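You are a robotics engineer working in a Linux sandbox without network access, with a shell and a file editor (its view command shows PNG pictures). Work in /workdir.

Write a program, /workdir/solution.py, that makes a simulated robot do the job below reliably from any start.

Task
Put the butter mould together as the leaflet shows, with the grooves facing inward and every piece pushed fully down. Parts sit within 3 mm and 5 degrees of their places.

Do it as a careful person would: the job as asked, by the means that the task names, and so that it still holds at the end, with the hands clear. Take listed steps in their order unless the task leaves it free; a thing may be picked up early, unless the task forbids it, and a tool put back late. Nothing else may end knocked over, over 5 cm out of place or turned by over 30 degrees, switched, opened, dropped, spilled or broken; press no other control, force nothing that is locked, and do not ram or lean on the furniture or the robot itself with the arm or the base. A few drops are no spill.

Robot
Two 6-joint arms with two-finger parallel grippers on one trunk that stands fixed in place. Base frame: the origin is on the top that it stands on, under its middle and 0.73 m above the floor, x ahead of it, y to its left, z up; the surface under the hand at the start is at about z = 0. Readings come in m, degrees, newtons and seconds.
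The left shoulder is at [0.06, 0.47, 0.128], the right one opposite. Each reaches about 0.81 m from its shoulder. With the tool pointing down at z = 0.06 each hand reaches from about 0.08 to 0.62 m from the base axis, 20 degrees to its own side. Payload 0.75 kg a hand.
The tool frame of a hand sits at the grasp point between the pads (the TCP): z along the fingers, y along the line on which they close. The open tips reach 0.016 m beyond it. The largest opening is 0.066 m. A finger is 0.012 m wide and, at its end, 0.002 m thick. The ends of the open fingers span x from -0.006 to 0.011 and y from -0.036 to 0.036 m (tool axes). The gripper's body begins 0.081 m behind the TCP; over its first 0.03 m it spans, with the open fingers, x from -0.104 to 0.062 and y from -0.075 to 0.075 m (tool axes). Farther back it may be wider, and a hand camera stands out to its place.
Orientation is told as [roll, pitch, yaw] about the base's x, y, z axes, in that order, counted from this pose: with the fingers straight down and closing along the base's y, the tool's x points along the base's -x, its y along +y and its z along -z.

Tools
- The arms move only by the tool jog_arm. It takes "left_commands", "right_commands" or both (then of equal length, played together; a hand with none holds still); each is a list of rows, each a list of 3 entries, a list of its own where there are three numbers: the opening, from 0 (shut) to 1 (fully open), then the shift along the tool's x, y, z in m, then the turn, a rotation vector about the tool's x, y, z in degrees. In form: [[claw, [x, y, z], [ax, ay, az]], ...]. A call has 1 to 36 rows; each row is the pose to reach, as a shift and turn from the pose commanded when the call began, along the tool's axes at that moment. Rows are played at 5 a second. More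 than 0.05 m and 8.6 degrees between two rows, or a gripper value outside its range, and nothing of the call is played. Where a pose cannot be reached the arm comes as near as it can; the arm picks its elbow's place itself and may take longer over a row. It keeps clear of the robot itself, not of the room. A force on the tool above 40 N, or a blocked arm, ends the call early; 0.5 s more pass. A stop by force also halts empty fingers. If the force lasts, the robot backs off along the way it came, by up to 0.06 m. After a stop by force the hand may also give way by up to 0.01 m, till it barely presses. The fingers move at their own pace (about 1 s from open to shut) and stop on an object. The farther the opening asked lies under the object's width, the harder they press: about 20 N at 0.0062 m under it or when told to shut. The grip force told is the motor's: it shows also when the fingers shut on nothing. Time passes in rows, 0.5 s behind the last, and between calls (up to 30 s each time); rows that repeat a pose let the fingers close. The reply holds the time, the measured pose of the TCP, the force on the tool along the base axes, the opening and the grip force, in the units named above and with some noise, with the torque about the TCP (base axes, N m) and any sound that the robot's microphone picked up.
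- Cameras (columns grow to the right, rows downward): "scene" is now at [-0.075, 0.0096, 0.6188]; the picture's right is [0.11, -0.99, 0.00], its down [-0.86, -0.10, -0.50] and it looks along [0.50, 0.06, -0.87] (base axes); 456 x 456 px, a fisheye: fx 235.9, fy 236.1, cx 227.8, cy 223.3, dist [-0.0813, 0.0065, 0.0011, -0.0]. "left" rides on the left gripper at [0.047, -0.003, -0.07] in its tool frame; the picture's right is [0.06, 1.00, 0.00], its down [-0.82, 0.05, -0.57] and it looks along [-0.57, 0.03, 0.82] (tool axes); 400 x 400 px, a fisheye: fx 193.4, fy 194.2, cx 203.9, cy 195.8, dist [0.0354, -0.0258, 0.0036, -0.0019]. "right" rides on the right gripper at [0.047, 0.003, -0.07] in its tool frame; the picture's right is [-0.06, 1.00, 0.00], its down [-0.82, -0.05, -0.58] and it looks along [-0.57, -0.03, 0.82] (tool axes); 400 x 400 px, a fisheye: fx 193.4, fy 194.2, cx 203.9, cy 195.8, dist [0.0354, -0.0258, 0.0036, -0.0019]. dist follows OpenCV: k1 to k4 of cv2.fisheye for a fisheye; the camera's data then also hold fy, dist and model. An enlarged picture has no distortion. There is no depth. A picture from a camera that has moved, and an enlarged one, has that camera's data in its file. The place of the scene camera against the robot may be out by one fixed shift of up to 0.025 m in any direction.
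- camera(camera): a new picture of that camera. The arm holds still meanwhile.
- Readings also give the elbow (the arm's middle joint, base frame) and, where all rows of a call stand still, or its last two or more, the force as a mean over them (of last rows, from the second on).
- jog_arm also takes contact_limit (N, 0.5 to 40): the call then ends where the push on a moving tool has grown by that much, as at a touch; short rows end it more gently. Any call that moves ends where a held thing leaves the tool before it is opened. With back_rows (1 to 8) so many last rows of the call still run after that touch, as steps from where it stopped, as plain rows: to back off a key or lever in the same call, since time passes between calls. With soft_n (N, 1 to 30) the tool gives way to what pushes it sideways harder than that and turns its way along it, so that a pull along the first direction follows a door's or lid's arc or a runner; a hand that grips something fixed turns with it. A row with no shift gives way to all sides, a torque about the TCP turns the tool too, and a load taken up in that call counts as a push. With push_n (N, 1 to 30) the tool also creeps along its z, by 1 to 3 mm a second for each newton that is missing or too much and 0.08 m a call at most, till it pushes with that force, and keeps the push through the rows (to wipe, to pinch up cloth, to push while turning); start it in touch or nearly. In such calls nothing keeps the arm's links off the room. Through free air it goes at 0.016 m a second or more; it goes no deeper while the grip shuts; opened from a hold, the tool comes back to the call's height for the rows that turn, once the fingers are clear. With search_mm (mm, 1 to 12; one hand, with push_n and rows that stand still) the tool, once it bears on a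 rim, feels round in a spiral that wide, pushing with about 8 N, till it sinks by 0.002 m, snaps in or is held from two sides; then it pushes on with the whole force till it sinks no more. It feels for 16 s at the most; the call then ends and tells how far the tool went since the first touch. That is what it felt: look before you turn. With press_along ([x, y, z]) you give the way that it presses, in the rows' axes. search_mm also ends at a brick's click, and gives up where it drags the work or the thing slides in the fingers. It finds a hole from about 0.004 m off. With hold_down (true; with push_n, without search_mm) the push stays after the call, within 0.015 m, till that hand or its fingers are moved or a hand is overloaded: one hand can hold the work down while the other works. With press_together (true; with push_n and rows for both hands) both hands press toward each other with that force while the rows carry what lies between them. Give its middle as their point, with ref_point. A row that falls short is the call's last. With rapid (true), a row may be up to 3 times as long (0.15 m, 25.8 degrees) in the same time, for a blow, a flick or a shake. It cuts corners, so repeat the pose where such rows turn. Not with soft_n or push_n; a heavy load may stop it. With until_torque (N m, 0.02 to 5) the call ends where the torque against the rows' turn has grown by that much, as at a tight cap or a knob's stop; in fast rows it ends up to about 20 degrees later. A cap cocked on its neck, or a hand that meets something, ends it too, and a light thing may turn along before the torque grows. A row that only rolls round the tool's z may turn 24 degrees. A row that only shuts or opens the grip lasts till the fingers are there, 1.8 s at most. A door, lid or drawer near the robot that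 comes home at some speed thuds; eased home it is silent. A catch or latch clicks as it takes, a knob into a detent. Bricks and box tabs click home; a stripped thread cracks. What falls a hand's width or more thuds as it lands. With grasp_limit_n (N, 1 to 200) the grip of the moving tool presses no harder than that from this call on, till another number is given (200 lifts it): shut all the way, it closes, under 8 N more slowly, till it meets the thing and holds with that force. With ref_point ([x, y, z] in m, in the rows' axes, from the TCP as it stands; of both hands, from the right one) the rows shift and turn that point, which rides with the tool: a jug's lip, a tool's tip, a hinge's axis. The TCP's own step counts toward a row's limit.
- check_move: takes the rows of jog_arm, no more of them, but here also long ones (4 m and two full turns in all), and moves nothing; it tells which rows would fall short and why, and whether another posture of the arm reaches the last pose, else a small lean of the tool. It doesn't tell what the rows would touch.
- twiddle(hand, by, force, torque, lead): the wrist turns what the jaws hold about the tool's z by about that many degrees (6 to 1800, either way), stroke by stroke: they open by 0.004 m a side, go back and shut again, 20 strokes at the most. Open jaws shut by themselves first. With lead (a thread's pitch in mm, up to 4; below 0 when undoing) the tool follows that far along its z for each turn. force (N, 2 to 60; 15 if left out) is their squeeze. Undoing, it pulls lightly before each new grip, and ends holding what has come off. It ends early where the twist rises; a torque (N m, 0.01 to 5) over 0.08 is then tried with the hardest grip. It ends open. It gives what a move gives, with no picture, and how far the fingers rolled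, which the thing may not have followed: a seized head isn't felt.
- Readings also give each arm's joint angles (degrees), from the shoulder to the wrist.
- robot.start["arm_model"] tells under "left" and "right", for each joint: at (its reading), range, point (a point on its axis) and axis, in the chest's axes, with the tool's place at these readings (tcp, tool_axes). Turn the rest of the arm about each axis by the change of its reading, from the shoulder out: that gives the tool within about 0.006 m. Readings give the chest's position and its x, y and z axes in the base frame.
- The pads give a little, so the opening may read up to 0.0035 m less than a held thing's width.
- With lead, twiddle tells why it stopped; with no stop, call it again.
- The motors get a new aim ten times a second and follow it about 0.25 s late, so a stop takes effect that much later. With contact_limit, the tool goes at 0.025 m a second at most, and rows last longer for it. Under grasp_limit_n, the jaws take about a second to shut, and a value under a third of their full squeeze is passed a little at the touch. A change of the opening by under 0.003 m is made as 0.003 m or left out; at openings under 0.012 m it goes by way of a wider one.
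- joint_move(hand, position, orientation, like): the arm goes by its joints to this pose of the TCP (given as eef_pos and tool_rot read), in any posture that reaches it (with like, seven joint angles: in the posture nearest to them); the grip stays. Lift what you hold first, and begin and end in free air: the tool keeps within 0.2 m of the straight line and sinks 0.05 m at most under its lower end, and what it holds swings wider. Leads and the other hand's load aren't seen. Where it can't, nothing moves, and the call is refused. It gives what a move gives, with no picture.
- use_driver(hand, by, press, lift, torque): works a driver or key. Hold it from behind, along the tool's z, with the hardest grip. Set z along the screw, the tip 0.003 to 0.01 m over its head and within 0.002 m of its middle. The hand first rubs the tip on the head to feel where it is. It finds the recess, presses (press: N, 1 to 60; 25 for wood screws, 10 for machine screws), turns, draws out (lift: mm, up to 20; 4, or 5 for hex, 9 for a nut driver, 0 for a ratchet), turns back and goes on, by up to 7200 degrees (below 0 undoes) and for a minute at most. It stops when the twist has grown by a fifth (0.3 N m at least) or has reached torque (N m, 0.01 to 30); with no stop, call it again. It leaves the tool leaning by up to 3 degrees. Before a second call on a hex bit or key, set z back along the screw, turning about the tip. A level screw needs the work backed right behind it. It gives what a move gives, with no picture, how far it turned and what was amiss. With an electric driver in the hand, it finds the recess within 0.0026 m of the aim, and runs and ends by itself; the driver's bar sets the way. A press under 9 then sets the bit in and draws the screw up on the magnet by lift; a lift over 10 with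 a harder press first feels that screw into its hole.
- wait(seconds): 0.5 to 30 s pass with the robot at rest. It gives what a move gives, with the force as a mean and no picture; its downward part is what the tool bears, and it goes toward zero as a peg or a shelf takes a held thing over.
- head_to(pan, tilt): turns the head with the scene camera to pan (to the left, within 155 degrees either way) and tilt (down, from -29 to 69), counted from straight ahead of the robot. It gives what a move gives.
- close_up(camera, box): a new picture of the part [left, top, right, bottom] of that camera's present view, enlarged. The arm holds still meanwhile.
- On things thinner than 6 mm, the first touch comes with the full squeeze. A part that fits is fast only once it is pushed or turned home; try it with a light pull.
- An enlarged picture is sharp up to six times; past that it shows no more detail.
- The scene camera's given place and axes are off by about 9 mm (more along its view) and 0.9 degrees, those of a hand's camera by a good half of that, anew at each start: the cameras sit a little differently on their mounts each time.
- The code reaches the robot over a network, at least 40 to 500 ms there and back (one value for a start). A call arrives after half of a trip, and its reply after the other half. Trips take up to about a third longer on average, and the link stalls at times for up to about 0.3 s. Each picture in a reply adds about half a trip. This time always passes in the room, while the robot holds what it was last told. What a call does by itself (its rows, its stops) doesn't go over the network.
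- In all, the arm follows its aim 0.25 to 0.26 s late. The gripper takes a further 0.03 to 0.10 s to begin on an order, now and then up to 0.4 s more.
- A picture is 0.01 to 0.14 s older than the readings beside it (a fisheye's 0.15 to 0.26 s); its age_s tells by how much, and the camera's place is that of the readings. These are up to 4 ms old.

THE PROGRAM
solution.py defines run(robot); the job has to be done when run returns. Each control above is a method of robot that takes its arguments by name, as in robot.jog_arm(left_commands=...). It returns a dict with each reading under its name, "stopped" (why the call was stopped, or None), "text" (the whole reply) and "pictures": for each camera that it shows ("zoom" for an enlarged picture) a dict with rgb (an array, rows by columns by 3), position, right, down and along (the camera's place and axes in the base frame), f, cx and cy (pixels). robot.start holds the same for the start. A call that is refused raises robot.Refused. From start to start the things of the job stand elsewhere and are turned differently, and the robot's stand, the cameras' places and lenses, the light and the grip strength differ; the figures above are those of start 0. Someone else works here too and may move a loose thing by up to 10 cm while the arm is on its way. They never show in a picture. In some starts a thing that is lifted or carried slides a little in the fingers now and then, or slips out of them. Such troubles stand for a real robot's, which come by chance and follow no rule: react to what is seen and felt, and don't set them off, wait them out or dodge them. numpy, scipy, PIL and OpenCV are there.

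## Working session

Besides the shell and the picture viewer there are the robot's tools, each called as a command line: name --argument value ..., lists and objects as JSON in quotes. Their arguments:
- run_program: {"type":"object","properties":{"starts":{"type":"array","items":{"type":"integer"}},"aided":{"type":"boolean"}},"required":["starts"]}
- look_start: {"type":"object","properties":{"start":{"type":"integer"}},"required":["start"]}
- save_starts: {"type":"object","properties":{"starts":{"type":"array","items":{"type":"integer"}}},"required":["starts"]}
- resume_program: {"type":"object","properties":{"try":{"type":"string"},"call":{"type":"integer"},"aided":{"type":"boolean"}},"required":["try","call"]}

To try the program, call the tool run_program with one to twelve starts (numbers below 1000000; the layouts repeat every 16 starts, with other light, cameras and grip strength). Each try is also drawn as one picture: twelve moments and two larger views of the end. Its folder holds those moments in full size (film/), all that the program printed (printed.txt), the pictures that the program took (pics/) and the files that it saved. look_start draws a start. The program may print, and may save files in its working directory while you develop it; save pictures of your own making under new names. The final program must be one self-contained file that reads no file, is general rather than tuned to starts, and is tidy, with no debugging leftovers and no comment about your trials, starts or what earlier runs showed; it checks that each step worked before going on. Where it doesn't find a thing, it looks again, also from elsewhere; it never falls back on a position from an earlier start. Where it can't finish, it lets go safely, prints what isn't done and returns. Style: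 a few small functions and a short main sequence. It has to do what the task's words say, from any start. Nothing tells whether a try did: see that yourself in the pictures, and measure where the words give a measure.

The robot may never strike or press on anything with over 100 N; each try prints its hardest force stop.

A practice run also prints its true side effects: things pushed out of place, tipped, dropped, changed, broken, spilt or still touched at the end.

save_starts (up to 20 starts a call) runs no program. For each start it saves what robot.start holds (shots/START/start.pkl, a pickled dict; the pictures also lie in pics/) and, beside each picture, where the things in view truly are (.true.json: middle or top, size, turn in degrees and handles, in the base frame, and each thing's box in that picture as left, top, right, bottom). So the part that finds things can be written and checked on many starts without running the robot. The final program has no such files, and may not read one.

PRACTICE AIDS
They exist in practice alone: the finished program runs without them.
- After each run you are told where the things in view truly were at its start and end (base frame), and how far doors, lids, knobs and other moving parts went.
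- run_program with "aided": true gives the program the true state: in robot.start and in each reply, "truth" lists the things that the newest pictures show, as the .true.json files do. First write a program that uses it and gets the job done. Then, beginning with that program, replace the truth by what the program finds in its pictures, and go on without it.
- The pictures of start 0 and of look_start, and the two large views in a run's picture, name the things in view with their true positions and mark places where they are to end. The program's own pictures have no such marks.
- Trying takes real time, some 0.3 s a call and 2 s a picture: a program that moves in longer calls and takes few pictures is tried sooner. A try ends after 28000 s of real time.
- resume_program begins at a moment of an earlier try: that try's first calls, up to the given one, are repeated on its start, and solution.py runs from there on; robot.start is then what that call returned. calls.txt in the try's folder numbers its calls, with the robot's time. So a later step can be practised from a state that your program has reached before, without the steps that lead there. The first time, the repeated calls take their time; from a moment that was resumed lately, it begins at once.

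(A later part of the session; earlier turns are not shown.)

```bash
cd /workdir/runs; ls 017_start1 | head -80; cat 017_start1/debug.txt | cut -c1-260
```

```text
calls.txt
debug.txt
film
film.png
log.pkl
look_016.jpg
look_025.jpg
look_037.jpg
look_042.jpg
look_053.jpg
look_063.jpg
look_073.jpg
look_079.jpg
look_095.jpg
look_100.jpg
look_109.jpg
look_119.jpg
look_125.jpg
look_130.jpg
look_141.jpg
look_147.jpg
look_163.jpg
look_168.jpg
look_179.jpg
look_185.jpg
look_191.jpg
look_197.jpg
look_211.jpg
look_216.jpg
look_227.jpg
look_233.jpg
look_242.jpg
look_248.jpg
look_262.jpg
look_267.jpg
look_278.jpg
look_284.jpg
look_298.jpg
look_304.jpg
look_320.jpg
look_327.jpg
look_334.jpg
look_343.jpg
look_351.jpg
look_360.jpg
look_365.jpg
look_379.jpg
look_384.jpg
look_395.jpg
look_400.jpg
look_411.jpg
look_416.jpg
look_429.jpg
look_434.jpg
look_445.jpg
look_450.jpg
look_461.jpg
look_466.jpg
pics
printed.txt
snaps.pkl
solution.py
survey_005.jpg
survey_029.jpg
survey_087.jpg
survey_155.jpg
survey_203.jpg
survey_254.jpg
survey_312.jpg
survey_479.jpg
    survey 5: scene l 139/0.95 b 956/0.86 r 482/0.70 l 419/0.92 l 383/0.93 p 311/0.92 y 297/0.89 y 296/0.85 e 146/0.95 e 149/0.88 lost [] []
    look 16: scene b 885/0.81 | left b 833/0.81  moved 
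    look 25: right b 939/0.89 | scene b 818/0.87  moved 
advance 29
    survey 29: scene l 139/0.94 b 956/0.86 r 482/0.67 l 419/0.91 l 383/0.94 p 311/0.93 y 297/0.86 y 296/0.85 e 146/0.96 e 149/0.92 lost [] []
PLAN long board left 0.12 tilt 0 [0.22 0.07 0.02]
    look 37: left r 249/0.89 l 164/0.95 l 186/0.95 e 56/0.89 e 67/0.99 | scene r 452/0.83 l 419/0.88 l 266/0.83 e 146/0.95  moved 
  pick [ 2.28  0.9  37.7   0.02  0.31 -0.38]
   arrive 0 [ 0.14 -0.98  0.63 -0.03 -0.22  0.31] 0.73
    look 42: scene r 415/0.82 l 372/0.86 l 234/0.83 e 107/0.96 | left r 205/0.84 l 158/0.91 l 121/0.91 e 14/0.64 e 30/1.00  moved 
  pick [-0.   -1.22 -0.46 -0.1  -0.12  0.32]
  closed 0.0133 33.3 [-1.19 -0.52  1.05 -0.07  0.02  0.39]
  lifted 0.7583892617449665 [ 8.57 -1.71 11.07  1.29  9.09 -0.24]
    look 53: right b 888/0.86 l 299/0.91 | scene l 249/0.92 b 481/0.78 | left l 127/0.97 b 253/0.97  moved left grip 3.6
  hover [-10.9    0.7    9.23  -0.81   7.67  -0.7 ] [11.9   2.04 22.94]
   arrive 0 [ 0.06 -2.29  1.05 -0.76 -0.12 -0.25] 5.95
   arrive 1 [-0.31 -0.88  1.06  0.04  0.01 -0.35] 1.71
   arrive 2 [-0.2   0.13 -2.53  0.14 -0.01  0.14] 1.11
    look 63: right b 779/0.91 l 382/0.87 | scene l 239/0.90 b 381/0.83 | left l 134/0.93 b 218/1.00  moved 
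  hover [ 0.72  1.17 -3.88  0.05  0.04  0.01] [0.72 1.19 3.96]
   arrive 0 [ 1.05 -0.18 -0.1  -0.14  0.06  0.02] 1.83
   arrive 1 [-0.69 -0.34  0.53  0.07 -0.15  0.03] 1.02
  down [-0.16  0.43  6.51 -0.15  0.03  0.02] [0.6, -1.0, 1.9]
  down [ 0.03  0.63 -0.51 -0.15  0.13  0.02] [1.9, -1.8, 12.4]
    look 73: scene b 320/0.93 l 195/0.86 | left b 203/0.98 l 124/1.00 | right b 706/0.87 l 319/0.87  moved 
  seat [-0.3   0.31 -0.28 -0.42  0.23 -0.07] [0.31 0.44 0.74]
    look 79: left b 265/0.98 l 161/0.99 | right b 704/0.87 l 334/0.90 | scene b 507/0.79 l 191/0.87  moved 
  released [-0.26  0.19  0.07 -0.1   0.17 -0.02]
advance 83
    survey 87: scene l 139/0.97 b 705/0.85 r 617/0.73 l 249/0.92 l 425/0.94 p 311/0.93 y 297/0.85 y 296/0.85 e 146/0.96 e 150/0.89 lost [] [('leaflet', array([ 0.43, 10.53, -0.  , -0.  , -0.  , -0.01]))]
PLAN long board left 0.15 tilt 0 [0.29 0.07 0.02]
    look 95: scene r 613/0.80 l 422/0.90 e 77/0.95 e 150/0.95 | left r 353/0.87 l 163/0.98 e 39/0.87 e 84/0.87  moved 
  pick [ 4.03  2.54 37.08  0.05  0.5  -0.31]
   arrive 0 [-0.16 -0.9   0.27 -0.17 -0.11  0.48] 0.68
    look 100: scene r 608/0.80 l 396/0.87 e 151/0.93 | left r 313/0.87 l 171/0.93 e 88/0.94  moved 
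  pick [-0.91 -0.88 -0.01 -0.18 -0.07  0.4 ]
  closed 0.0131 33.0 [-1.59 -0.48 -0.26 -0.1  -0.24  0.38]
  lifted 0.9921259842519685 [-2.41 -2.15  0.19  2.41  0.06  0.05]
    look 109: scene b 563/0.80 l 249/0.97 l 387/0.90 | left b 89/0.96 l 124/0.91 l 137/0.91 | right b 678/0.89 l 42/0.86 l 231/0.96  moved long board 2.4
  hover [ 4.38 -5.88 15.89 -1.3   0.48 -0.  ] [ 4.39  5.9  16.89]
   arrive 0 [ 1.46  0.38 -1.92  0.11 -0.11  0.51] 4.56
   arrive 1 [ 1.03 -0.03 -0.62 -0.01  0.31  0.1 ] 1.73
   arrive 2 [ 0.47  0.1  -0.92  0.11  0.    0.01] 0.89
    look 119: scene b 486/0.79 l 249/0.98 l 395/0.93 | left b 86/0.95 l 106/0.86 l 139/0.92 | right b 587/0.86 l 38/0.87 l 253/0.92  moved 
  hover [-0.14 -0.08 -1.52 -0.12 -0.02  0.07] [0.15 0.2  1.57]
  down [ 1.41  0.65  7.54  0.08 -0.31  0.06] [1.1, 0.2, 2.4]
  down [ 2.01 -0.26  3.59  0.2  -0.91  0.16] [0.0, -0.9, 14.2]
    look 125: left b 83/0.95 l 86/0.79 l 135/0.93 | right b 400/0.91 l 80/0.97 l 206/0.91 | scene l 334/0.95 b 456/0.82 l 249/0.97  moved 
  seat [ 3.08 -0.67  4.06 -0.22 -2.21  0.26] [3.19 1.15 8.02]
    look 130: left b 82/0.99 l 91/0.87 l 136/0.94 | right b 483/0.80 l 43/0.93 l 258/0.95 | scene l 395/0.95 b 478/0.83 l 249/0.97  moved 
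  hover [-2.03 -1.86 -5.25 -1.25 -1.06 -0.07] [2.06 1.97 7.3 ]
   arrive 0 [ 0.32 -0.32  1.79 -0.41 -0.18 -0.04] 1.24
   arrive 1 [-0.15  0.09  1.27  0.19 -0.07 -0.04] 0.64
  down [ 0.21 -0.31  8.05  0.07  0.19 -0.05] [0.2, -0.9, 1.1]
  down [ 0.1  -0.22 -0.15  0.07  0.19  0.04] [2.2, -2.8, 10.3]
  down [ 0.27 -0.13 -0.27  0.18 -0.    0.04] [0.5, 2.6, 15.5]
    look 141: right b 406/0.91 l 83/0.95 l 211/0.86 | scene l 317/0.94 b 420/0.88 l 249/0.96 | left l 133/0.95 b 82/0.99 l 68/0.78  moved 
  seat [ 0.46 -0.59 -0.1   0.62  0.08  0.13] [0.48 0.83 0.32]
    look 147: scene b 441/0.92 l 249/0.95 l 278/0.87 | left b 194/0.75 l 102/0.89 l 185/0.71 | right b 402/0.76 l 109/0.61 l 238/0.92  moved long board 3.1
  released [ 1.04 -2.14 -3.08 -1.6  -0.34  0.13]
TROUBLE the long board is not fully down
advance 153
    survey 155: scene l 139/0.97 b 484/0.73 r 801/0.75 l 249/0.93 l 362/0.92 p 311/0.93 y 297/0.86 y 296/0.84 e 171/0.87 e 172/0.89 lost [] [('base', array([ 3.28,  1.44,  0.  ,  0.  , -0.  , -0.02])), ('rack', array([-4.16, -1.24, -0.  , -0.  , -0.  ,  0.37])
PLAN long board left 0.19 tilt 0 [0.29 0.07 0.02]
    look 163: scene l 359/0.94 | left l 139/0.97  moved scene 2.1
  pick [ 4.    0.33 30.19 -0.04  0.3   0.16]
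   arrive 0 [-0.42 -0.43  0.38 -0.03  0.17  0.43] 0.55
    look 168: scene l 286/0.90 | left l 140/0.96  moved 
  pick [-0.56 -0.2  -0.08 -0.07  0.27  0.37]
  closed 0.0133 33.2 [ 0.15  0.33 -0.81 -0.08  0.1  -0.16]
  lifted 0.9596774193548387 [-0.5  -0.34 -0.29  0.75  2.02 -0.42]
    look 179: left b 104/0.92 l 128/0.91 l 134/0.90 | right b 478/0.91 l 236/0.94 l 331/0.91 | scene l 203/0.97 b 341/0.96 l 143/0.96  moved 
  hover [ 3.28  5.8  22.12  1.23  0.39 -0.09] [ 3.29  5.95 22.97]
   arrive 0 [-0.35  0.12  0.05  0.06 -0.11 -0.11] 0.83
    look 185: scene b 242/0.87 l 144/0.97 l 200/0.93 | left b 85/0.95 l 102/0.94 l 133/0.95 | right b 314/0.84 l 243/0.95 l 366/0.90  moved 
  hover [-0.15 -0.26 -1.34  0.05  0.33 -0.15] [0.17 0.53 1.95]
  down [ 0.45  0.29  4.85  0.05  0.33 -0.16] [-0.2, -1.0, 1.4]
  down [ 0.2  -0.01 -0.07  0.16  0.13 -0.07] [1.5, -2.7, 11.7]
    look 191: scene b 220/0.90 l 139/0.96 l 146/0.89 | left b 82/0.99 l 70/0.91 l 133/0.89 | right b 264/0.84 l 238/0.96 l 267/0.88  moved 
  seat [-0.24 -0.51 -0.14  0.02  0.27 -0.01] [0.24 0.53 0.63]
    look 197: scene b 244/0.83 l 141/0.96 l 136/0.93 | left b 116/0.98 l 114/0.92 l 142/0.94 | right b 257/0.91 l 237/0.96 l 289/0.90  moved long board 2.3
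  released [-0.27 -1.98 -0.22  0.1   0.12  0.05]
advance 201
    survey 203: scene l 139/0.98 b 483/0.76 r 801/0.75 l 249/0.94 l 359/0.92 p 311/0.93 y 297/0.82 y 296/0.84 e 171/0.88 e 172/0.90 lost [] []
PLAN end board left 0.11 tilt 0 [0.26 0.13 0.03]
    look 211: scene r 800/0.81 e 171/0.95 e 172/0.80 | left r 374/0.85 e 80/0.94 e 36/0.81  moved 
  pick [-0.17 -0.72 36.2   0.24  0.63 -0.13]
   arrive 0 [ 0.53 -0.61  0.34 -0.23 -0.27  0.53] 0.72
    look 216: scene r 800/0.80 e 139/0.97 e 172/0.77 | left r 314/0.82 e 80/0.93  moved 
  pick [-0.25 -1.64 -1.56  0.23  0.18  0.41]
  closed 0.0088 32.8 [ 0.48 -2.02  1.1   0.25  0.1   0.28]
  lifted 0.987012987012987 [-1.11 -0.74 -0.14  1.13 -0.68  0.14]
    look 227: scene b 398/0.86 l 239/0.97 l 205/0.90 e 58/0.93 | left b 377/0.76 l 154/0.87 l 276/0.87 e 79/0.95 | right b 297/0.87 l 291/0.95 l 271/0.92 e 118/0.97  moved 
  hover [ 0.65 -2.05 18.05 -1.5  -1.8  -0.21] [ 0.68  2.15 19.17]
   arrive 0 [ 0.21 -0.1  -0.64  0.14  0.18 -0.09] 0.3
    look 233: left b 278/0.83 l 106/0.85 l 231/0.95 e 65/1.00 | right b 317/0.85 l 258/0.94 l 249/0.93 e 117/0.85 | scene e 46/0.80 b 416/0.89 l 219/0.97 l 213/0.95  moved 
  hover [-0.34  0.16 -1.49  0.4   0.57 -0.37] [0.37 0.36 1.84]
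  down [-0.27 -0.13 43.8   0.4   0.57 -0.38] [0.7, -0.2, 2.6]
  down [-0.61  0.09 32.    0.39  0.58 -0.39] [0.6, -0.7, 2.7]
  down [-0.95  0.61 19.08  0.29  0.59 -0.51] [-0.3, 0.1, 2.9]
  down [-0.6   0.31  7.87  0.29  0.59 -0.42] [0.9, -0.6, 2.8]
  down [-1.13  0.05  0.35  0.19  0.49 -0.53] [0.4, -0.6, 14.0]
    look 242: right b 279/0.82 l 247/0.92 l 241/0.95 e 42/0.88 | left e 72/0.92 b 159/0.86 l 32/0.91 l 186/0.95 | scene b 373/0.85 l 162/0.88 l 140/0.94  moved 
  seat [-0.06 -0.95  0.29  0.09 -0.27 -0.13] [0.08 1.02 0.44]
    look 248: left b 211/0.85 l 99/0.91 l 197/0.90 e 74/1.00 | right b 280/0.83 l 250/0.96 l 253/0.91 e 68/0.97 | scene b 396/0.83 l 174/0.89 l 146/0.83 e 16/0.94  moved end board 2.4
  released [-0.82 -0.57  0.09  0.46 -0.23 -0.03]
advance 252
    survey 254: scene l 139/0.97 b 476/0.79 r 876/0.76 l 247/0.94 l 321/0.94 p 311/0.93 y 297/0.87 y 296/0.85 e 104/0.82 e 172/0.94 lost [] [('rack', array([-3.3 , -0.61, -0.  , -0.  , -0.  ,  1.28]))]
PLAN end board left 0.26 tilt 0 [0.26 0.01 0.03]
    look 262: scene r 876/0.80 e 172/0.84 | left r 550/0.81 e 79/0.96  moved 
  pick [ 1.92  2.   36.48  0.13 -0.07  0.42]
   arrive 0 [-0.1  -0.65  0.25  0.11 -0.06 -0.13] 0.42
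    look 267: scene r 876/0.79 e 142/0.89 | left r 534/0.81 e 99/0.97  moved 
  pick [-1.04 -0.61 -1.07  0.06  0.17  0.05]
  closed 0.0088 32.7 [-1.72 -0.43 -1.25  0.21  0.49  0.02]
  lifted 0.8987341772151899 [ 0.83 -2.87 -1.57  3.44  0.07 -0.27]
    look 278: left b 313/0.77 l 60/0.92 l 196/0.94 e 53/0.98 e 83/0.82 | right b 469/0.83 l 193/0.95 l 189/0.92 e 118/0.95 | scene b 427/0.75 l 228/0.97 l 159/0.97 e 119/0.97  moved 
  hover [ 0.17 -2.63 18.79 -1.74 -1.13  0.04] [ 0.18  2.66 19.56]
   arrive 0 [-0.39  0.13 -1.3   0.23  0.02  0.12] 0.77
    look 284: left b 226/0.79 l 27/0.85 l 190/0.99 e 24/0.96 e 80/0.85 | right b 473/0.85 l 158/0.89 l 155/0.90 e 117/0.95 | scene b 429/0.78 l 195/0.97 l 145/0.98 e 118/0.93  moved 
  hover [-1.25 -1.28 -1.83 -1.31  0.64  0.11] [1.26 1.34 2.29]
   arrive 0 [-0.55  0.29  0.03 -0.1   0.16 -0.2 ] 1.28
   arrive 1 [-0.06 -0.41 -0.15  0.11  0.06 -0.1 ] 0.69
  down [-0.91 -0.18 43.73  0.    0.16 -0.21] [0.8, -0.1, 2.2]
  down [-1.03 -0.26 31.52  0.    0.27 -0.22] [0.4, 0.1, 2.7]
  down [-1.16  0.04 19.43  0.1   0.28 -0.33] [0.2, 0.5, 2.2]
  down [-0.9  -0.12  8.42 -0.    0.18 -0.35] [0.9, -1.1, 2.1]
  down [-0.93 -0.38  0.1  -0.1   0.08 -0.35] [-0.1, -1.5, 11.5]
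  down [-0.85 -0.73  0.07 -0.4  -0.03 -0.35] [0.1, 0.3, 16.9]
    look 298: scene b 334/0.93 l 159/0.96 l 44/0.93 e 70/0.91 | left b 125/0.98 l 29/0.83 l 167/0.99 e 74/0.91 | right b 333/0.93 l 162/0.89 l 150/0.85 e 64/0.98  moved long board 2.3
  seat [-1.2  -0.06  0.37  0.56 -0.39 -0.3 ] [1.22 0.23 0.63]
    look 304: left b 185/0.94 l 65/0.85 l 185/0.89 e 65/0.86 | right b 355/0.85 l 193/0.87 l 181/0.86 e 43/0.63 | scene b 346/0.92 l 153/0.99 l 82/0.79 e 105/0.92  moved end board 3.1
  released [-3.03  0.95 -4.13  1.45 -0.35 -0.02]
TROUBLE the end board is not fully down
advance 310
    survey 312: scene l 140/0.96 b 410/0.74 r 952/0.76 l 249/0.94 l 282/0.95 p 311/0.92 y 297/0.84 y 296/0.84 e 80/0.91 e 99/0.93 lost [] [('rack', array([-3.88, -1.31, -0.  , -0.  , -0.  , -0.67])), ('end board', array([ 4.2 , -0.01,  0.  , -0.  , -0.  , -0.9
PLAN end board left 0.33 tilt 0 [0.26 0.01 0.03]
    look 320: left e 72/0.99  moved left hand 2.9
  pick [-0.62 -0.2  25.09  0.27 -0.11 -1.01]
   arrive 0 [ 2.5   0.09  0.37  0.17  0.08 -0.14] 1.42
   arrive 1 [ 0.44  0.14 -1.8   0.37 -0.03 -0.13] 1.08
    look 327: left e 91/1.00  moved 
  pick [-0.15 -0.02 -1.84  1.22  0.16 -0.58]
   arrive 0 [-0.07  0.16 -2.88  0.12  0.02 -0.11] 1.61
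   arrive 1 [0.31 0.05 0.42 0.12 0.21 0.1 ] 0.37
    look 334: left e 67/1.00  moved 
  pick [-0.43 -0.49  0.96  0.02  0.24  0.22]
  closed 0.0088 33.0 [-0.15 -0.03  2.41 -0.17 -0.06  0.18]
  lifted 0.9230769230769231 [-0.15 -0.04  3.31  0.02  1.62  0.12]
    look 343: right b 338/0.86 l 203/0.47 l 176/0.91 e 15/0.60 e 130/0.91 | scene e 22/1.00 b 449/0.82 l 250/0.40 l 147/0.97 e 117/0.91 | left e 97/0.72 b 269/0.82 l 110/0.20 l 218/0.97 e 76/0.86  moved end board 3.4 left hand 2.2
  hover [ 0.69 -1.56 21.56 -1.63  1.28 -1.39] [ 0.82  2.34 22.39]
   arrive 0 [-0.35  0.26  6.95 -0.66 -0.13  0.27] 2.83
   arrive 1 [-0.05  0.27  1.81 -0.16 -0.2   0.07] 0.78
    look 351: scene b 413/0.77 l 199/0.55 l 154/0.91 e 118/0.92 | left b 248/0.86 l 61/0.38 l 203/0.97 e 59/0.90 e 101/0.79 | right b 395/0.82 l 202/0.48 l 137/0.96 e 11/0.91 e 153/0.93  moved 
  hover [-0.57  0.11  0.81 -0.14  0.07  0.05] [0.57 0.14 0.86]
  down [-1.08  0.04 45.82 -0.04  0.17  0.04] [0.6, -0.3, 2.2]
  down [-1.29  0.17 33.92 -0.04  0.18  0.03] [1.1, -0.4, 2.0]
  down [-1.61  0.21 21.72 -0.05  0.18  0.02] [0.9, -0.7, 2.3]
  down [ 0.63 -0.02 10.88 -0.23 -0.13  0.1 ] [2.0, -0.4, 3.7]
  down [ 3.19 -0.17  3.44 -0.53 -0.34  0.29] [1.8, -2.1, 9.5]
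    look 360: left b 144/0.71 l 38/0.76 l 178/0.46 e 71/0.85 | right b 305/0.79 l 214/0.49 l 107/0.31 e 31/0.90 e 76/0.80 | scene b 370/0.85 l 140/0.58 l 71/0.41 e 118/0.82  moved long board 2.3
  seat [ 5.16 -0.43  3.54  0.11 -0.58 -0.29] [5.19 0.59 3.87]
    look 365: left b 273/0.85 l 61/0.39 l 173/0.55 e 49/0.98 e 100/0.78 | right b 339/0.89 l 178/0.52 l 132/0.39 e 12/0.58 e 141/0.98 | scene b 341/0.89 l 191/0.57 l 152/0.49 e 118/0.81  moved long board 2.9
  hover [-2.44  3.76 -9.05  1.47  1.15  0.01] [2.45 3.77 9.81]
   arrive 0 [ 0.04 -0.02 -2.54  0.31  0.2  -0.08] 1.07
   arrive 1 [-0.15 -0.32  0.23  0.12  0.09 -0.08] 0.46
  down [-0.63 -0.35 45.81 -0.08 -0.03  0.01] [1.5, -1.4, 1.5]
  down [-1.01  1.38 33.52  0.02 -0.02 -0.01] [0.9, -2.3, 2.8]
  down [-0.66  0.1  23.   -0.08 -0.02 -0.02] [0.2, -0.7, 2.8]
  down [ 1.   -0.09 11.77 -0.27 -0.23  0.07] [1.3, -1.3, 3.5]
  down [ 3.64 -0.41  3.54 -0.46 -0.44  0.26] [1.9, -4.3, 12.5]
  down [ 3.75 -1.13  3.14 -1.25 -0.67  0.24] [1.3, -0.4, 18.1]
    look 379: right b 274/0.88 l 191/0.42 l 118/0.33 e 28/0.82 e 72/0.97 | left e 93/0.80 b 102/0.97 l 25/0.60 l 123/0.54 | scene b 329/0.89 l 137/0.51 l 51/0.55 e 117/0.85  moved long board 2.5 long board 3.3
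  seat [ 4.48 -1.31  2.84 -0.8  -1.39  0.74] [4.56 1.72 3.67]
    look 384: right b 362/0.84 l 178/0.44 l 190/0.47 e 8/1.00 e 136/0.92 | left e 96/0.83 b 185/0.94 l 32/0.28 l 123/0.41 e 31/0.97 | scene b 394/0.75 l 165/0.52 l 137/0.40 e 116/0.96  moved long board 2.9
  hover [ -4.87   2.18 -16.31   1.65   0.7    1.41] [ 5.    2.96 16.83]
   arrive 0 [ 0.32 -0.31  1.84 -0.02 -0.1   0.21] 0.8
  down [ 0.02  0.31 45.65 -0.03 -0.1   0.2 ] [1.3, 0.2, 2.7]
  down [-0.09  0.54 34.95 -0.03 -0.1   0.18] [1.1, 0.3, 3.1]
  down [-0.11  0.76 22.64 -0.03 -0.1   0.17] [0.6, -1.0, 2.5]
  down [-0.53  0.1  10.52 -0.13 -0.    0.16] [0.7, -0.1, 1.7]
  down [ 1.02 -0.28  3.58 -0.42 -0.31  0.14] [1.8, -0.6, 9.4]
    look 395: right b 314/0.82 l 210/0.44 l 141/0.48 e 28/1.00 e 80/0.95 | left e 56/0.93 b 101/0.97 l 30/0.33 l 122/0.35 | scene b 373/0.79 l 139/0.54 l 62/0.56 e 116/0.83  moved 
  seat [ 1.99  0.87  3.66  0.67 -0.67 -0.19] [2.01 0.98 4.09]
    look 400: left b 292/0.87 l 55/0.25 l 129/0.38 e 56/0.84 e 58/0.72 | right b 397/0.79 l 203/0.39 l 150/0.35 e 4/1.00 e 138/0.97 | scene b 402/0.74 l 153/0.52 l 156/0.44 e 116/0.78  moved end board 2.2
  hover [-4.71  3.69 -8.99  2.99  0.58  0.22] [4.73 3.83 9.56]
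   arrive 0 [-0.19  0.01 -1.94 -0.09 -0.16 -0.26] 0.81
  down [-1.33  0.46 44.56 -0.1   0.04 -0.17] [1.4, -1.5, 3.1]
  down [-0.97 -0.31 33.83 -0.3   0.04 -0.19] [0.3, -0.1, 2.9]
  down [-1.28 -0.07 20.53 -0.3   0.04 -0.1 ] [-0.1, 0.2, 1.7]
  down [ 0.36 -0.06 10.31 -0.5  -0.26 -0.12] [1.5, -1.1, 3.0]
  down [ 0.44 -0.98  9.15 -1.09 -0.38 -0.05] [-0.1, 0.6, 17.5]
    look 411: right b 354/0.73 l 193/0.34 l 153/0.41 e 27/0.63 e 78/0.78 | left e 61/0.92 b 101/1.00 l 33/0.64 l 124/0.55 | scene b 368/0.81 l 158/0.32 l 76/0.38 e 115/0.92  moved long board 2.7 left grip 2.3
  seat [ 1.92 -0.4   3.06  0.62 -1.5  -0.25] [1.95 0.55 3.94]
    look 416: left b 184/0.94 l 47/0.34 l 133/0.49 e 53/0.98 e 52/0.88 | right b 395/0.77 l 226/0.40 l 159/0.36 e 9/1.00 e 139/0.90 | scene b 427/0.80 l 163/0.37 l 151/0.51 e 115/0.91  moved 
  hover [ -2.86   5.25 -14.72   2.    -0.16   0.29] [ 2.89  5.41 14.98]
   arrive 0 [ 0.07  0.67 -0.69  0.18  0.21  0.31] 1.88
   arrive 1 [-0.63 -0.41 -0.23 -0.01 -0.09  0.01] 0.99
  down [-1.37 -0.7  46.56 -0.12  0.02 -0.2 ] [-0.3, 0.1, 2.9]
  down [-1.39 -0.28 34.75 -0.22 -0.08 -0.21] [0.1, -1.3, 1.9]
  down [-1.42 -0.46 22.85 -0.22 -0.07 -0.22] [0.8, 0.3, 2.9]
  down [-1.35 -0.54 12.43 -0.32 -0.07 -0.13] [1.4, -1.8, 4.1]
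  down [-1.36 -2.12 10.44 -1.12 -0.29 -0.13] [-0.5, -1.6, 15.5]
    look 429: scene b 411/0.79 l 158/0.28 l 107/0.42 e 116/0.96 | left b 108/1.00 l 14/0.86 l 125/0.59 e 48/0.98 | right b 355/0.81 l 234/0.39 l 136/0.38 e 34/0.94 e 91/0.97  moved long board 2.2
  seat [-1.33 -1.38  9.62 -1.03 -0.69 -0.48] [ 1.37  1.64 10.09]
    look 434: scene b 428/0.80 l 204/0.34 l 151/0.42 e 115/0.97 | left b 192/0.98 l 56/0.23 l 134/0.65 e 69/0.87 e 55/0.80 | right b 378/0.84 l 193/0.46 l 164/0.28 e 8/1.00 e 145/0.97  moved 
  hover [ -3.05   4.73 -10.23   1.03   0.55  -0.39] [ 3.09  4.94 10.62]
   arrive 0 [-0.06  0.26 -0.39  0.04  0.01  0.04] 0.59
  down [-0.98 -0.46 45.18 -0.16  0.    0.03] [2.0, -1.8, 2.1]
  down [-1.    0.06 34.68 -0.16 -0.09 -0.09] [1.4, -1.4, 3.4]
  down [-0.94 -0.92 23.47 -0.26 -0.09 -0.1 ] [0.5, -0.9, 2.6]
  down [-1.18 -1.1  12.15 -0.36  0.01 -0.11] [-0.7, -0.8, 2.3]
  down [-1.38 -1.98  9.38 -0.96 -0.2  -0.11] [0.8, -1.6, 14.8]
    look 445: left b 122/0.97 l 11/0.45 l 105/0.63 e 54/0.98 | right b 344/0.77 l 214/0.42 l 173/0.49 e 30/0.87 e 113/0.91 | scene b 378/0.93 l 136/0.27 l 114/0.32 e 116/0.97  moved 
  seat [-1.23 -1.38  9.63  0.71 -0.02 -0.47] [1.27 1.64 9.7 ]
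    look 450: scene b 396/0.91 l 223/0.33 l 168/0.51 e 116/0.97 e 7/0.14 | left b 241/0.97 l 67/0.57 l 129/0.65 e 79/0.90 e 54/0.87 | right b 372/0.85 l 192/0.39 l 178/0.40 e 14/0.86 e 153/0.95  moved long board 3.3
  hover [-1.11  1.47 -8.05  1.65  0.72 -0.  ] [1.12 1.48 8.59]
   arrive 0 [ 0.58 -0.01  1.3  -0.13  0.08  0.13] 0.94
  down [ 0.29 -0.6  45.97 -0.33 -0.03  0.21] [1.7, -1.1, 2.4]
  down [ 0.46 -0.49 36.06 -0.43 -0.02  0.1 ] [0.0, -0.7, 2.2]
  down [ 0.03 -0.16 22.97 -0.33 -0.01  0.09] [0.2, -0.7, 2.6]
  down [-0.   -0.83 10.86 -0.33 -0.01  0.18] [0.4, -1.0, 3.0]
  down [-0.51 -2.12  8.38 -1.03 -0.22 -0.02] [1.3, -1.7, 11.9]
    look 461: left b 122/0.86 l 24/0.71 l 105/0.59 e 79/0.84 | right b 299/0.71 l 189/0.24 l 170/0.46 e 33/0.73 e 108/0.94 | scene b 367/0.84 l 159/0.28 l 107/0.40 e 116/0.96  moved 
  seat [-0.61 -4.8   7.31 -3.4  -0.77 -0.08] [0.63 4.85 8.03]
    look 466: left b 334/0.76 l 67/0.43 l 128/0.67 e 83/0.88 e 55/0.82 | right b 368/0.55 l 185/0.31 l 186/0.39 e 12/1.00 e 148/0.90 | scene b 370/0.58 l 201/0.37 l 164/0.24 e 117/0.95  moved left grip 2.6
  hover [ -3.97   2.65 -14.4    0.32  -0.16  -0.77] [ 4.04  3.08 14.52]
   arrive 0 [-0.48 -0.25  2.83 -0.07 -0.18 -0.24] 1.17
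   arrive 1 [ 0.59  0.13 -0.18 -0.18  0.03 -0.14] 1.05
  down [ 0.16  0.17 43.72 -0.18 -0.07 -0.15] [0.0, -1.0, 3.3]
  [stopped] 476 stopped in row 1 (left hand): the held thing left the tool; the commanded pose is now the measured one
TROUBLE left arm stopped: stopped in row 1 (left hand): the held thing left the tool; the commanded pose is now the measured one
advance 477
    survey 479: scene l 139/0.97 b 733/0.58 r 952/0.76 l 129/0.70 l 381/0.42 p 311/0.93 y 297/0.84 y 296/0.84 e 190/0.95 lost ['end board'] [('long board', array([ 101.77,   -1.09,  -20.  ,   -0.  ,   -0.  , -179.16]))]
TROUBLE no way to bring the long board to its place
UNDONE ['long board', 'end board', 'yoke', 'yoke', 'presser']
real 587 s, cpu 78 s, calls 487
```

```bash
cd /workdir/runs; cat 017_start11/debug.txt | cut -c1-260
```

```text
    survey 5: scene l 171/0.84 b 1015/0.77 r 451/0.72 l 419/0.95 l 383/0.92 p 314/0.98 y 299/0.84 y 301/0.81 e 145/0.90 e 143/0.92 lost [] []
    look 16: scene b 1000/0.79 | left b 783/0.93  moved left hand 2.2
    look 25: scene b 815/0.77 | right b 708/0.94  moved 
advance 29
    survey 29: scene l 171/0.95 b 1015/0.73 r 451/0.75 l 419/0.95 l 383/0.93 p 314/0.97 y 299/0.84 y 301/0.83 e 145/0.95 e 143/0.94 lost [] [('leaflet', array([11.9 , -1.6 , -0.  , -0.  ,  0.  , -0.19])), ('base', array([-1.99,  1.6 ,  0.  ,  0.  , -0.  , -0.1
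PLAN long board left 0.12 tilt 0 [0.25 0.09 0.02]
    look 37: scene r 432/0.85 l 419/0.92 l 302/0.90 e 143/0.93 | left r 249/0.94 l 166/0.95 l 173/0.98 e 107/0.93 e 55/0.98  moved 
  pick [-2.48  4.4  33.06 -0.08  0.02  0.84]
   arrive 0 [ 0.78  0.2   0.46  0.04 -0.18 -0.48] 0.67
    look 42: scene r 420/0.85 l 383/0.89 l 256/0.90 e 30/1.00 | left r 211/0.83 l 147/0.94 l 145/0.99 e 47/0.89 e 39/0.97  moved 
  pick [ 0.1   0.15 -0.06 -0.01 -0.13 -0.49]
  closed 0.0133 24.7 [-0.6   0.1  -1.51 -0.33 -0.26 -0.33]
  lifted 0.9596774193548387 [-1.64  0.56 -1.63 -0.75 -0.08 -0.26]
    look 51: right b 892/0.88 l 323/0.87 | scene l 234/0.88 b 766/0.78 | left l 137/0.98 b 199/1.00  moved 
  hover [-3.62 -2.06 15.58 -0.23  0.18 -0.32] [ 3.67  2.64 15.93]
   arrive 0 [ 1.65  0.04  0.87 -0.22  0.04  0.64] 3.05
   arrive 1 [ 0.02 -0.66  0.31  0.13 -0.32 -0.06] 1.02
    look 59: right b 790/0.85 l 327/0.77 | scene l 234/0.92 b 735/0.72 | left l 136/0.97 b 183/0.99  moved 
  hover [-1.05 -1.45 -0.49  0.11  0.54  0.02] [1.05 1.48 1.46]
   arrive 0 [ 0.69  0.07 -0.56 -0.14  0.05  0.01] 1.15
   arrive 1 [-0.58 -0.53  0.55 -0.04  0.03 -0.09] 1.55
   arrive 2 [ 0.41 -0.13  0.75 -0.04  0.02  0.31] 1.13
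  down [-0.02 -0.14  6.25 -0.05  0.02  0.38] [2.0, -0.8, 2.3]
  down [ 0.21 -0.1   0.03 -0.15 -0.08  0.36] [1.1, -0.3, 13.4]
    look 71: scene b 724/0.77 l 174/0.94 | left b 163/1.00 l 136/0.94 | right b 712/0.85 l 239/0.79  moved 
  seat [ 0.81 -0.26 -0.18  0.05 -0.36  0.01] [0.81 0.27 0.82]
    look 77: scene b 752/0.76 l 194/0.95 | left b 222/0.99 l 149/0.93 | right b 703/0.88 l 263/0.85  moved 
  released [ 1.26 -0.25 -0.22  0.22 -0.34  0.01]
advance 81
    survey 83: scene l 171/0.93 b 860/0.71 r 614/0.77 l 379/0.89 l 423/0.91 p 314/0.96 y 299/0.84 y 301/0.85 e 145/0.92 e 143/0.87 lost [] []
PLAN long board left 0.17 tilt 0 [0.23 0.02 0.02]
    look 91: left r 314/0.88 l 170/0.96 e 134/0.98 e 36/0.97 | scene r 612/0.81 l 422/0.92 e 79/0.99 e 143/0.93  moved 
  pick [-1.25  2.6  35.86  0.67  0.56  0.23]
   arrive 0 [ 0.31 -0.26  0.13 -0.23 -0.14 -0.11] 0.34
    look 96: scene r 603/0.81 l 401/0.91 e 39/0.95 e 143/0.90 | left r 259/0.85 l 156/0.96 e 106/0.97 e 6/1.00  moved 
  pick [-0.51 -0.4  -0.95 -0.19 -0.03 -0.11]
  closed 0.0133 23.7 [-1.41 -1.74  1.06 -0.16  0.19 -0.22]
  lifted 0.96875 [-1.34  3.29  0.83 -3.36 -0.44 -0.06]
no free way for the right arm
    look 107: left b 90/0.97 l 114/0.96 l 139/0.97 | right b 661/0.84 l 26/0.73 l 195/0.79 | scene l 92/0.95 b 425/0.90 l 154/0.89  moved 
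  hover [-0.88 -1.48 16.93 -2.72  0.38  0.09] [ 0.89  1.63 17.94]
   arrive 0 [ 3.83 -1.55  1.69 -0.61 -0.39 -0.14] 8.4
   arrive 1 [ 0.65 -0.75  0.31 -0.24  0.04  0.06] 1.61
   arrive 2 [ 0.66 -0.55  0.83 -0.16 -0.08  0.16] 1.65
   arrive 3 [ 0.06  0.04 -1.16 -0.06 -0.1   0.16] 0.57
    look 119: left b 88/0.92 l 81/0.91 l 140/0.93 | right b 517/0.89 l 25/0.80 l 207/0.82 | scene l 113/0.97 b 382/0.94 l 113/0.95  moved 
  hover [ 0.43  0.06 -2.56 -0.24  0.04  0.15] [0.45 0.32 2.65]
  down [ 1.29  0.    4.43 -0.22 -0.07  0.22] [0.2, 2.1, 0.0]
  down [ 0.7   0.68  0.33 -0.22 -0.07  0.21] [1.7, -1.5, 12.0]
    look 125: left b 85/0.95 l 44/0.89 l 139/0.96 | right b 332/0.80 l 85/0.73 l 146/0.86 | scene l 63/0.95 b 349/0.97 l 99/0.90  moved 
  seat [ 0.39  0.65  0.6  -0.28  0.25  0.03] [0.39 0.7  1.07]
    look 131: right b 350/0.80 l 147/0.82 l 182/0.84 | scene b 393/0.94 l 143/0.92 l 134/0.94 | left b 116/0.96 l 94/0.85 l 149/0.92  moved long board 2.2
  released [ 0.4  -0.51  0.3  -0.98 -0.03  0.08]
advance 135
    survey 137: scene l 171/0.94 b 623/0.82 r 800/0.78 l 376/0.89 l 278/0.84 p 314/0.96 y 299/0.85 y 301/0.80 e 171/0.90 e 172/0.84 lost [] [('rack', array([-3.66, -0.5 , -0.  , -0.  , -0.  ,  0.04]))]
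PLAN end board left 0.13 tilt 0 [0.18 0.07 0.03]
    look 145: left r 351/0.86 e 80/0.91 e 26/0.85 | scene r 800/0.80 e 171/0.96 e 172/0.88  moved 
  pick [ 1.21  2.24 35.06  1.    0.36 -0.28]
   arrive 0 [-0.46  0.69  0.52  0.18 -0.32  0.46] 0.73
    look 150: left r 322/0.84 e 79/0.94 | scene r 800/0.80 e 142/0.94 e 172/0.91  moved 
  pick [ 0.03  0.2  -0.98  0.48 -0.02  0.38]
  closed 0.0091 24.1 [-0.62 -1.38 -0.1   0.02  0.34  0.17]
  lifted 0.9493670886075949 [-0.22 -2.04 -1.05  2.45 -0.92  0.04]
    look 161: right b 236/0.89 l 310/0.89 l 245/0.91 e 147/0.86 | scene e 107/0.83 b 490/0.93 l 95/0.85 l 239/0.93 | left e 79/0.90 b 271/0.93 l 141/0.84 l 216/0.94  moved left hand 2.1
  hover [ 4.05 -0.88 20.38 -1.27 -2.49 -0.02] [ 4.09  0.89 21.86]
   arrive 0 [ 0.16 -0.08 -0.72  0.09  0.28  0.22] 0.33
    look 167: left b 251/0.88 l 91/0.89 l 196/0.98 e 79/0.90 | right b 239/0.83 l 264/0.89 l 187/0.91 e 149/0.75 | scene e 98/0.86 b 461/0.97 l 49/0.86 l 229/0.94  moved 
  hover [-0.1  -0.89 -2.02 -0.68  0.34  0.25] [0.12 1.02 2.27]
   arrive 0 [ 0.03  0.11 -0.14  0.02  0.04 -0.34] 0.44
  down [ 0.73 -0.68 42.45 -0.05  0.   -0.28] [1.6, -0.4, 3.2]
  down [ 0.69 -0.3  31.25 -0.07  0.1  -0.22] [1.2, -0.4, 2.7]
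  down [ 0.53 -1.11 18.74 -0.18  0.08 -0.16] [0.8, -1.2, 2.3]
  down [ 0.51 -0.93  7.72 -0.08 -0.12 -0.1 ] [1.2, -2.0, 3.1]
  down [ 0.55 -0.96  0.72 -0.09 -0.13 -0.12] [1.1, -2.2, 11.8]
    look 178: left b 139/0.99 l 34/0.88 l 122/0.95 e 74/0.96 | right b 219/0.79 l 239/0.86 l 203/0.92 e 36/0.83 | scene e 18/0.72 b 417/0.98 l 6/0.83 l 210/0.88  moved 
  seat [ 1.48 -0.41  0.46 -0.55  0.37  0.27] [1.5  0.56 0.72]
    look 184: left b 206/0.92 l 92/0.91 l 180/0.99 e 69/0.97 | right b 217/0.74 l 263/0.84 l 203/0.91 e 67/0.93 | scene b 422/0.98 l 28/1.00 l 228/0.92 e 48/0.77  moved end board 2.3
  released [ 1.51 -0.93  0.5  -0.66  0.28  0.41]
advance 188
    survey 190: scene l 171/0.95 b 577/0.90 r 876/0.78 l 339/0.88 l 264/0.93 p 314/0.97 y 299/0.84 y 301/0.83 e 99/0.94 e 172/0.87 lost [] [('rack', array([-3.01, -1.79, -0.  , -0.  , -0.  ,  1.23]))]
PLAN end board left 0.25 tilt 0 [0.3  0.04 0.03]
    look 198: left r 556/0.86 e 79/0.95 | scene r 876/0.81 e 172/0.87  moved 
  pick [-0.55  3.42 33.28  0.44  0.14  0.04]
   arrive 0 [ 0.5  -0.48  0.32  0.16 -0.04  0.32] 0.52
    look 203: scene r 876/0.81 e 144/0.85 | left r 546/0.84 e 79/0.92  moved 
  pick [-0.01 -0.84 -0.96  0.15  0.01  0.36]
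  closed 0.0091 24.1 [-1.22 -2.28 -0.63 -0.2  -0.07  0.46]
  lifted 0.8839285714285714 [-1.15 -4.02 -1.17  4.72 -0.64  0.19]
    look 214: right b 478/0.93 l 207/0.71 l 224/0.91 e 48/0.83 e 156/0.87 | scene e 126/0.92 b 550/0.93 l 239/0.92 l 254/0.94 e 99/0.98 | left e 90/0.72 b 283/0.98 l 137/0.92 l 221/0.93 e 81/0.79  moved left grip 5.2
  hover [ 4.19 -3.75  6.48 -3.27 -3.52  0.22] [4.26 3.93 8.69]
   arrive 0 [ 1.74  0.15 -0.27 -0.04 -0.35  0.04] 3.68
   arrive 1 [0.83 0.06 1.33 0.06 0.25 0.07] 1.01
    look 222: left b 275/0.96 l 130/0.94 l 170/0.93 e 78/0.81 e 56/0.91 | right b 475/0.91 l 159/0.90 l 223/0.92 e 53/0.96 e 163/0.75 | scene e 126/0.87 b 547/0.93 l 239/0.95 l 257/0.94 e 99/0.98  moved 
  hover [-0.27 -0.12  0.3  -0.91 -0.22  0.  ] [0.27 0.12 0.5 ]
  down [-0.18  0.02 44.8  -0.91 -0.22  0.06] [1.6, -0.3, 2.4]
  down [-0.25  0.01 32.5  -0.91 -0.23  0.12] [0.9, -1.7, 3.5]
  down [-0.23  0.13 21.29 -0.81 -0.22  0.07] [1.9, -1.1, 3.2]
  down [ 0.36  0.28  9.49 -0.92 -0.23  0.04] [1.3, -1.2, 2.5]
  down [ 0.34  0.56  0.88 -0.81 -0.33  0.  ] [2.7, -5.5, 10.3]
  down [ 0.72  1.02  0.73 -0.37 -0.69  0.08] [1.3, -1.4, 16.2]
    look 232: left b 166/0.98 l 39/0.92 l 164/0.99 e 50/0.96 | right b 432/0.86 l 135/0.88 l 219/0.95 e 51/0.96 e 63/0.95 | scene e 22/0.68 b 520/0.94 l 169/0.96 l 249/0.94 e 99/0.95  moved 
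  seat [ 1.64  0.97  0.37 -0.41  0.15  0.13] [1.65 1.04 0.49]
    look 238: left b 249/0.93 l 114/0.85 l 209/0.98 e 37/0.62 e 68/0.91 | right b 442/0.87 l 191/0.86 l 224/0.93 e 66/0.91 e 56/0.34 | scene b 527/0.93 l 184/0.96 l 264/0.95 e 100/0.99 e 25/0.48  moved 
  released [ -0.46   0.11 -12.3   -1.7    1.36  -0.11]
TROUBLE the end board is not fully down
advance 244
    survey 246: scene l 171/0.95 b 565/0.85 r 952/0.78 l 306/0.88 l 264/0.93 p 314/0.96 y 299/0.79 y 301/0.84 e 99/0.95 e 61/0.97 lost [] [('rack', array([-4.69,  0.08, -0.  , -0.  , -0.  , -0.46])), ('end board', array([ 6.84,  0.76,  0.  , -0.  , -0.  ,  0.7
PLAN end board left 0.32 tilt 0 [0.3  0.04 0.03]
    look 254: scene e 59/1.00 | left e 62/0.97  moved left hand 2.1
  pick [ 7.15 -3.15 38.26  0.33  0.03 -0.  ]
   arrive 0 [ 1.66  0.01 -1.67  0.19 -0.06  0.44] 1.37
   arrive 1 [-0.52 -0.1   0.11 -0.03 -0.22 -0.07] 0.36
    look 261: scene e 17/1.00 | left e 59/0.93  moved left hand 2.9
  pick [-2.15  0.58 -8.13  0.04 -0.2  -0.08]
   arrive 0 [ 0.13 -0.08  1.26 -0.04 -0.08 -0.04] 0.71
    look 266: scene e 19/0.95 | left e 60/0.95  moved 
  pick [-0.23  0.3  -0.62  0.03 -0.    0.13]
  closed 0.0091 23.9 [-0.06 -0.87  2.04 -0.2  -0.06  0.25]
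  lifted 0.9418604651162791 [ 2.66 -0.29 -7.21  1.1   1.94 -0.12]
    look 275: right b 480/0.92 l 193/0.31 l 223/0.47 e 47/0.74 e 144/0.86 | scene e 117/0.88 b 545/0.98 l 298/0.46 l 265/0.76 e 99/0.96 | left e 79/0.95 b 276/0.98 l 135/0.44 l 257/0.85 e 67/0.97  moved long board 2.2
  hover [ 0.96 -6.16 17.86 -0.12  0.74 -0.03] [ 0.97  6.18 18.27]
   arrive 0 [ 0.64 -0.05  6.66 -0.73 -0.3   0.01] 2.84
   arrive 1 [ 0.37 -0.65  2.24  0.03 -0.03  0.01] 1.01
    look 283: left b 258/1.00 l 104/0.34 l 213/0.77 e 69/0.90 e 79/0.90 | right b 478/0.92 l 160/0.26 l 221/0.38 e 52/0.85 e 142/0.78 | scene e 113/0.90 b 544/0.97 l 264/0.46 l 258/0.83 e 101/0.97  moved 
  hover [ 0.57 -0.36  1.12 -0.28 -0.02  0.21] [0.58 0.48 1.15]
  down [ 0.81 -0.44 45.61 -0.17 -0.11  0.26] [0.8, -0.7, 2.6]
  down [ 1.01 -0.29 35.21 -0.17 -0.11  0.23] [1.6, -1.2, 2.5]
  down [ 0.33 -1.02 21.9  -0.18 -0.12  0.28] [0.5, -1.5, 2.1]
  down [ 1.3  -1.04  8.9  -0.29 -0.14  0.24] [1.4, -1.6, 3.7]
  down [ 1.4   0.1   0.59  0.03 -0.31  0.31] [1.5, -1.1, 6.8]
  down [ 1.51  0.39  0.38  0.14 -0.4   0.31] [1.9, -0.6, 15.5]
    look 293: scene b 502/0.96 l 176/0.44 l 221/0.84 e 101/0.75 e 20/0.65 | left b 142/1.00 l 31/0.74 l 169/0.83 e 69/0.84 | right b 433/0.84 l 102/0.29 l 220/0.46 e 46/0.76 e 45/0.98  moved long board 3.0
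  seat [ 2.34  1.07  0.15 -0.05  0.14  0.54] [2.39 1.36 0.23]
    look 299: right b 442/0.81 l 143/0.43 l 224/0.45 e 60/0.87 e 63/0.63 | scene b 526/0.96 l 235/0.38 l 305/0.86 e 124/0.79 e 26/0.88 | left b 283/1.00 l 86/0.67 l 198/0.79 e 23/0.91 e 72/0.88  moved long board 3.2 end board 2.8
  released [ 2.96  0.82 -3.97 -0.81 -0.6   1.76]
TROUBLE the end board is not fully down
advance 305
    survey 307: scene l 171/0.94 b 683/0.80 r 952/0.78 l 298/0.84 p 314/0.97 y 299/0.85 y 301/0.81 e 126/0.92 e 100/0.93 lost ['long board'] [('base', array([-2.52,  0.92, -0.  ,  0.  ,  0.  , -0.13]))]
TROUBLE cannot find ['long board']
advance 314
    survey 314: scene l 171/0.95 b 684/0.78 r 952/0.77 l 298/0.85 p 314/0.95 y 299/0.83 y 301/0.83 e 126/0.90 e 100/0.93 lost ['long board'] []
TROUBLE cannot find ['long board']
UNDONE ['long board', 'end board', 'yoke', 'yoke', 'presser']
real 377 s, cpu 49 s, calls 322
```

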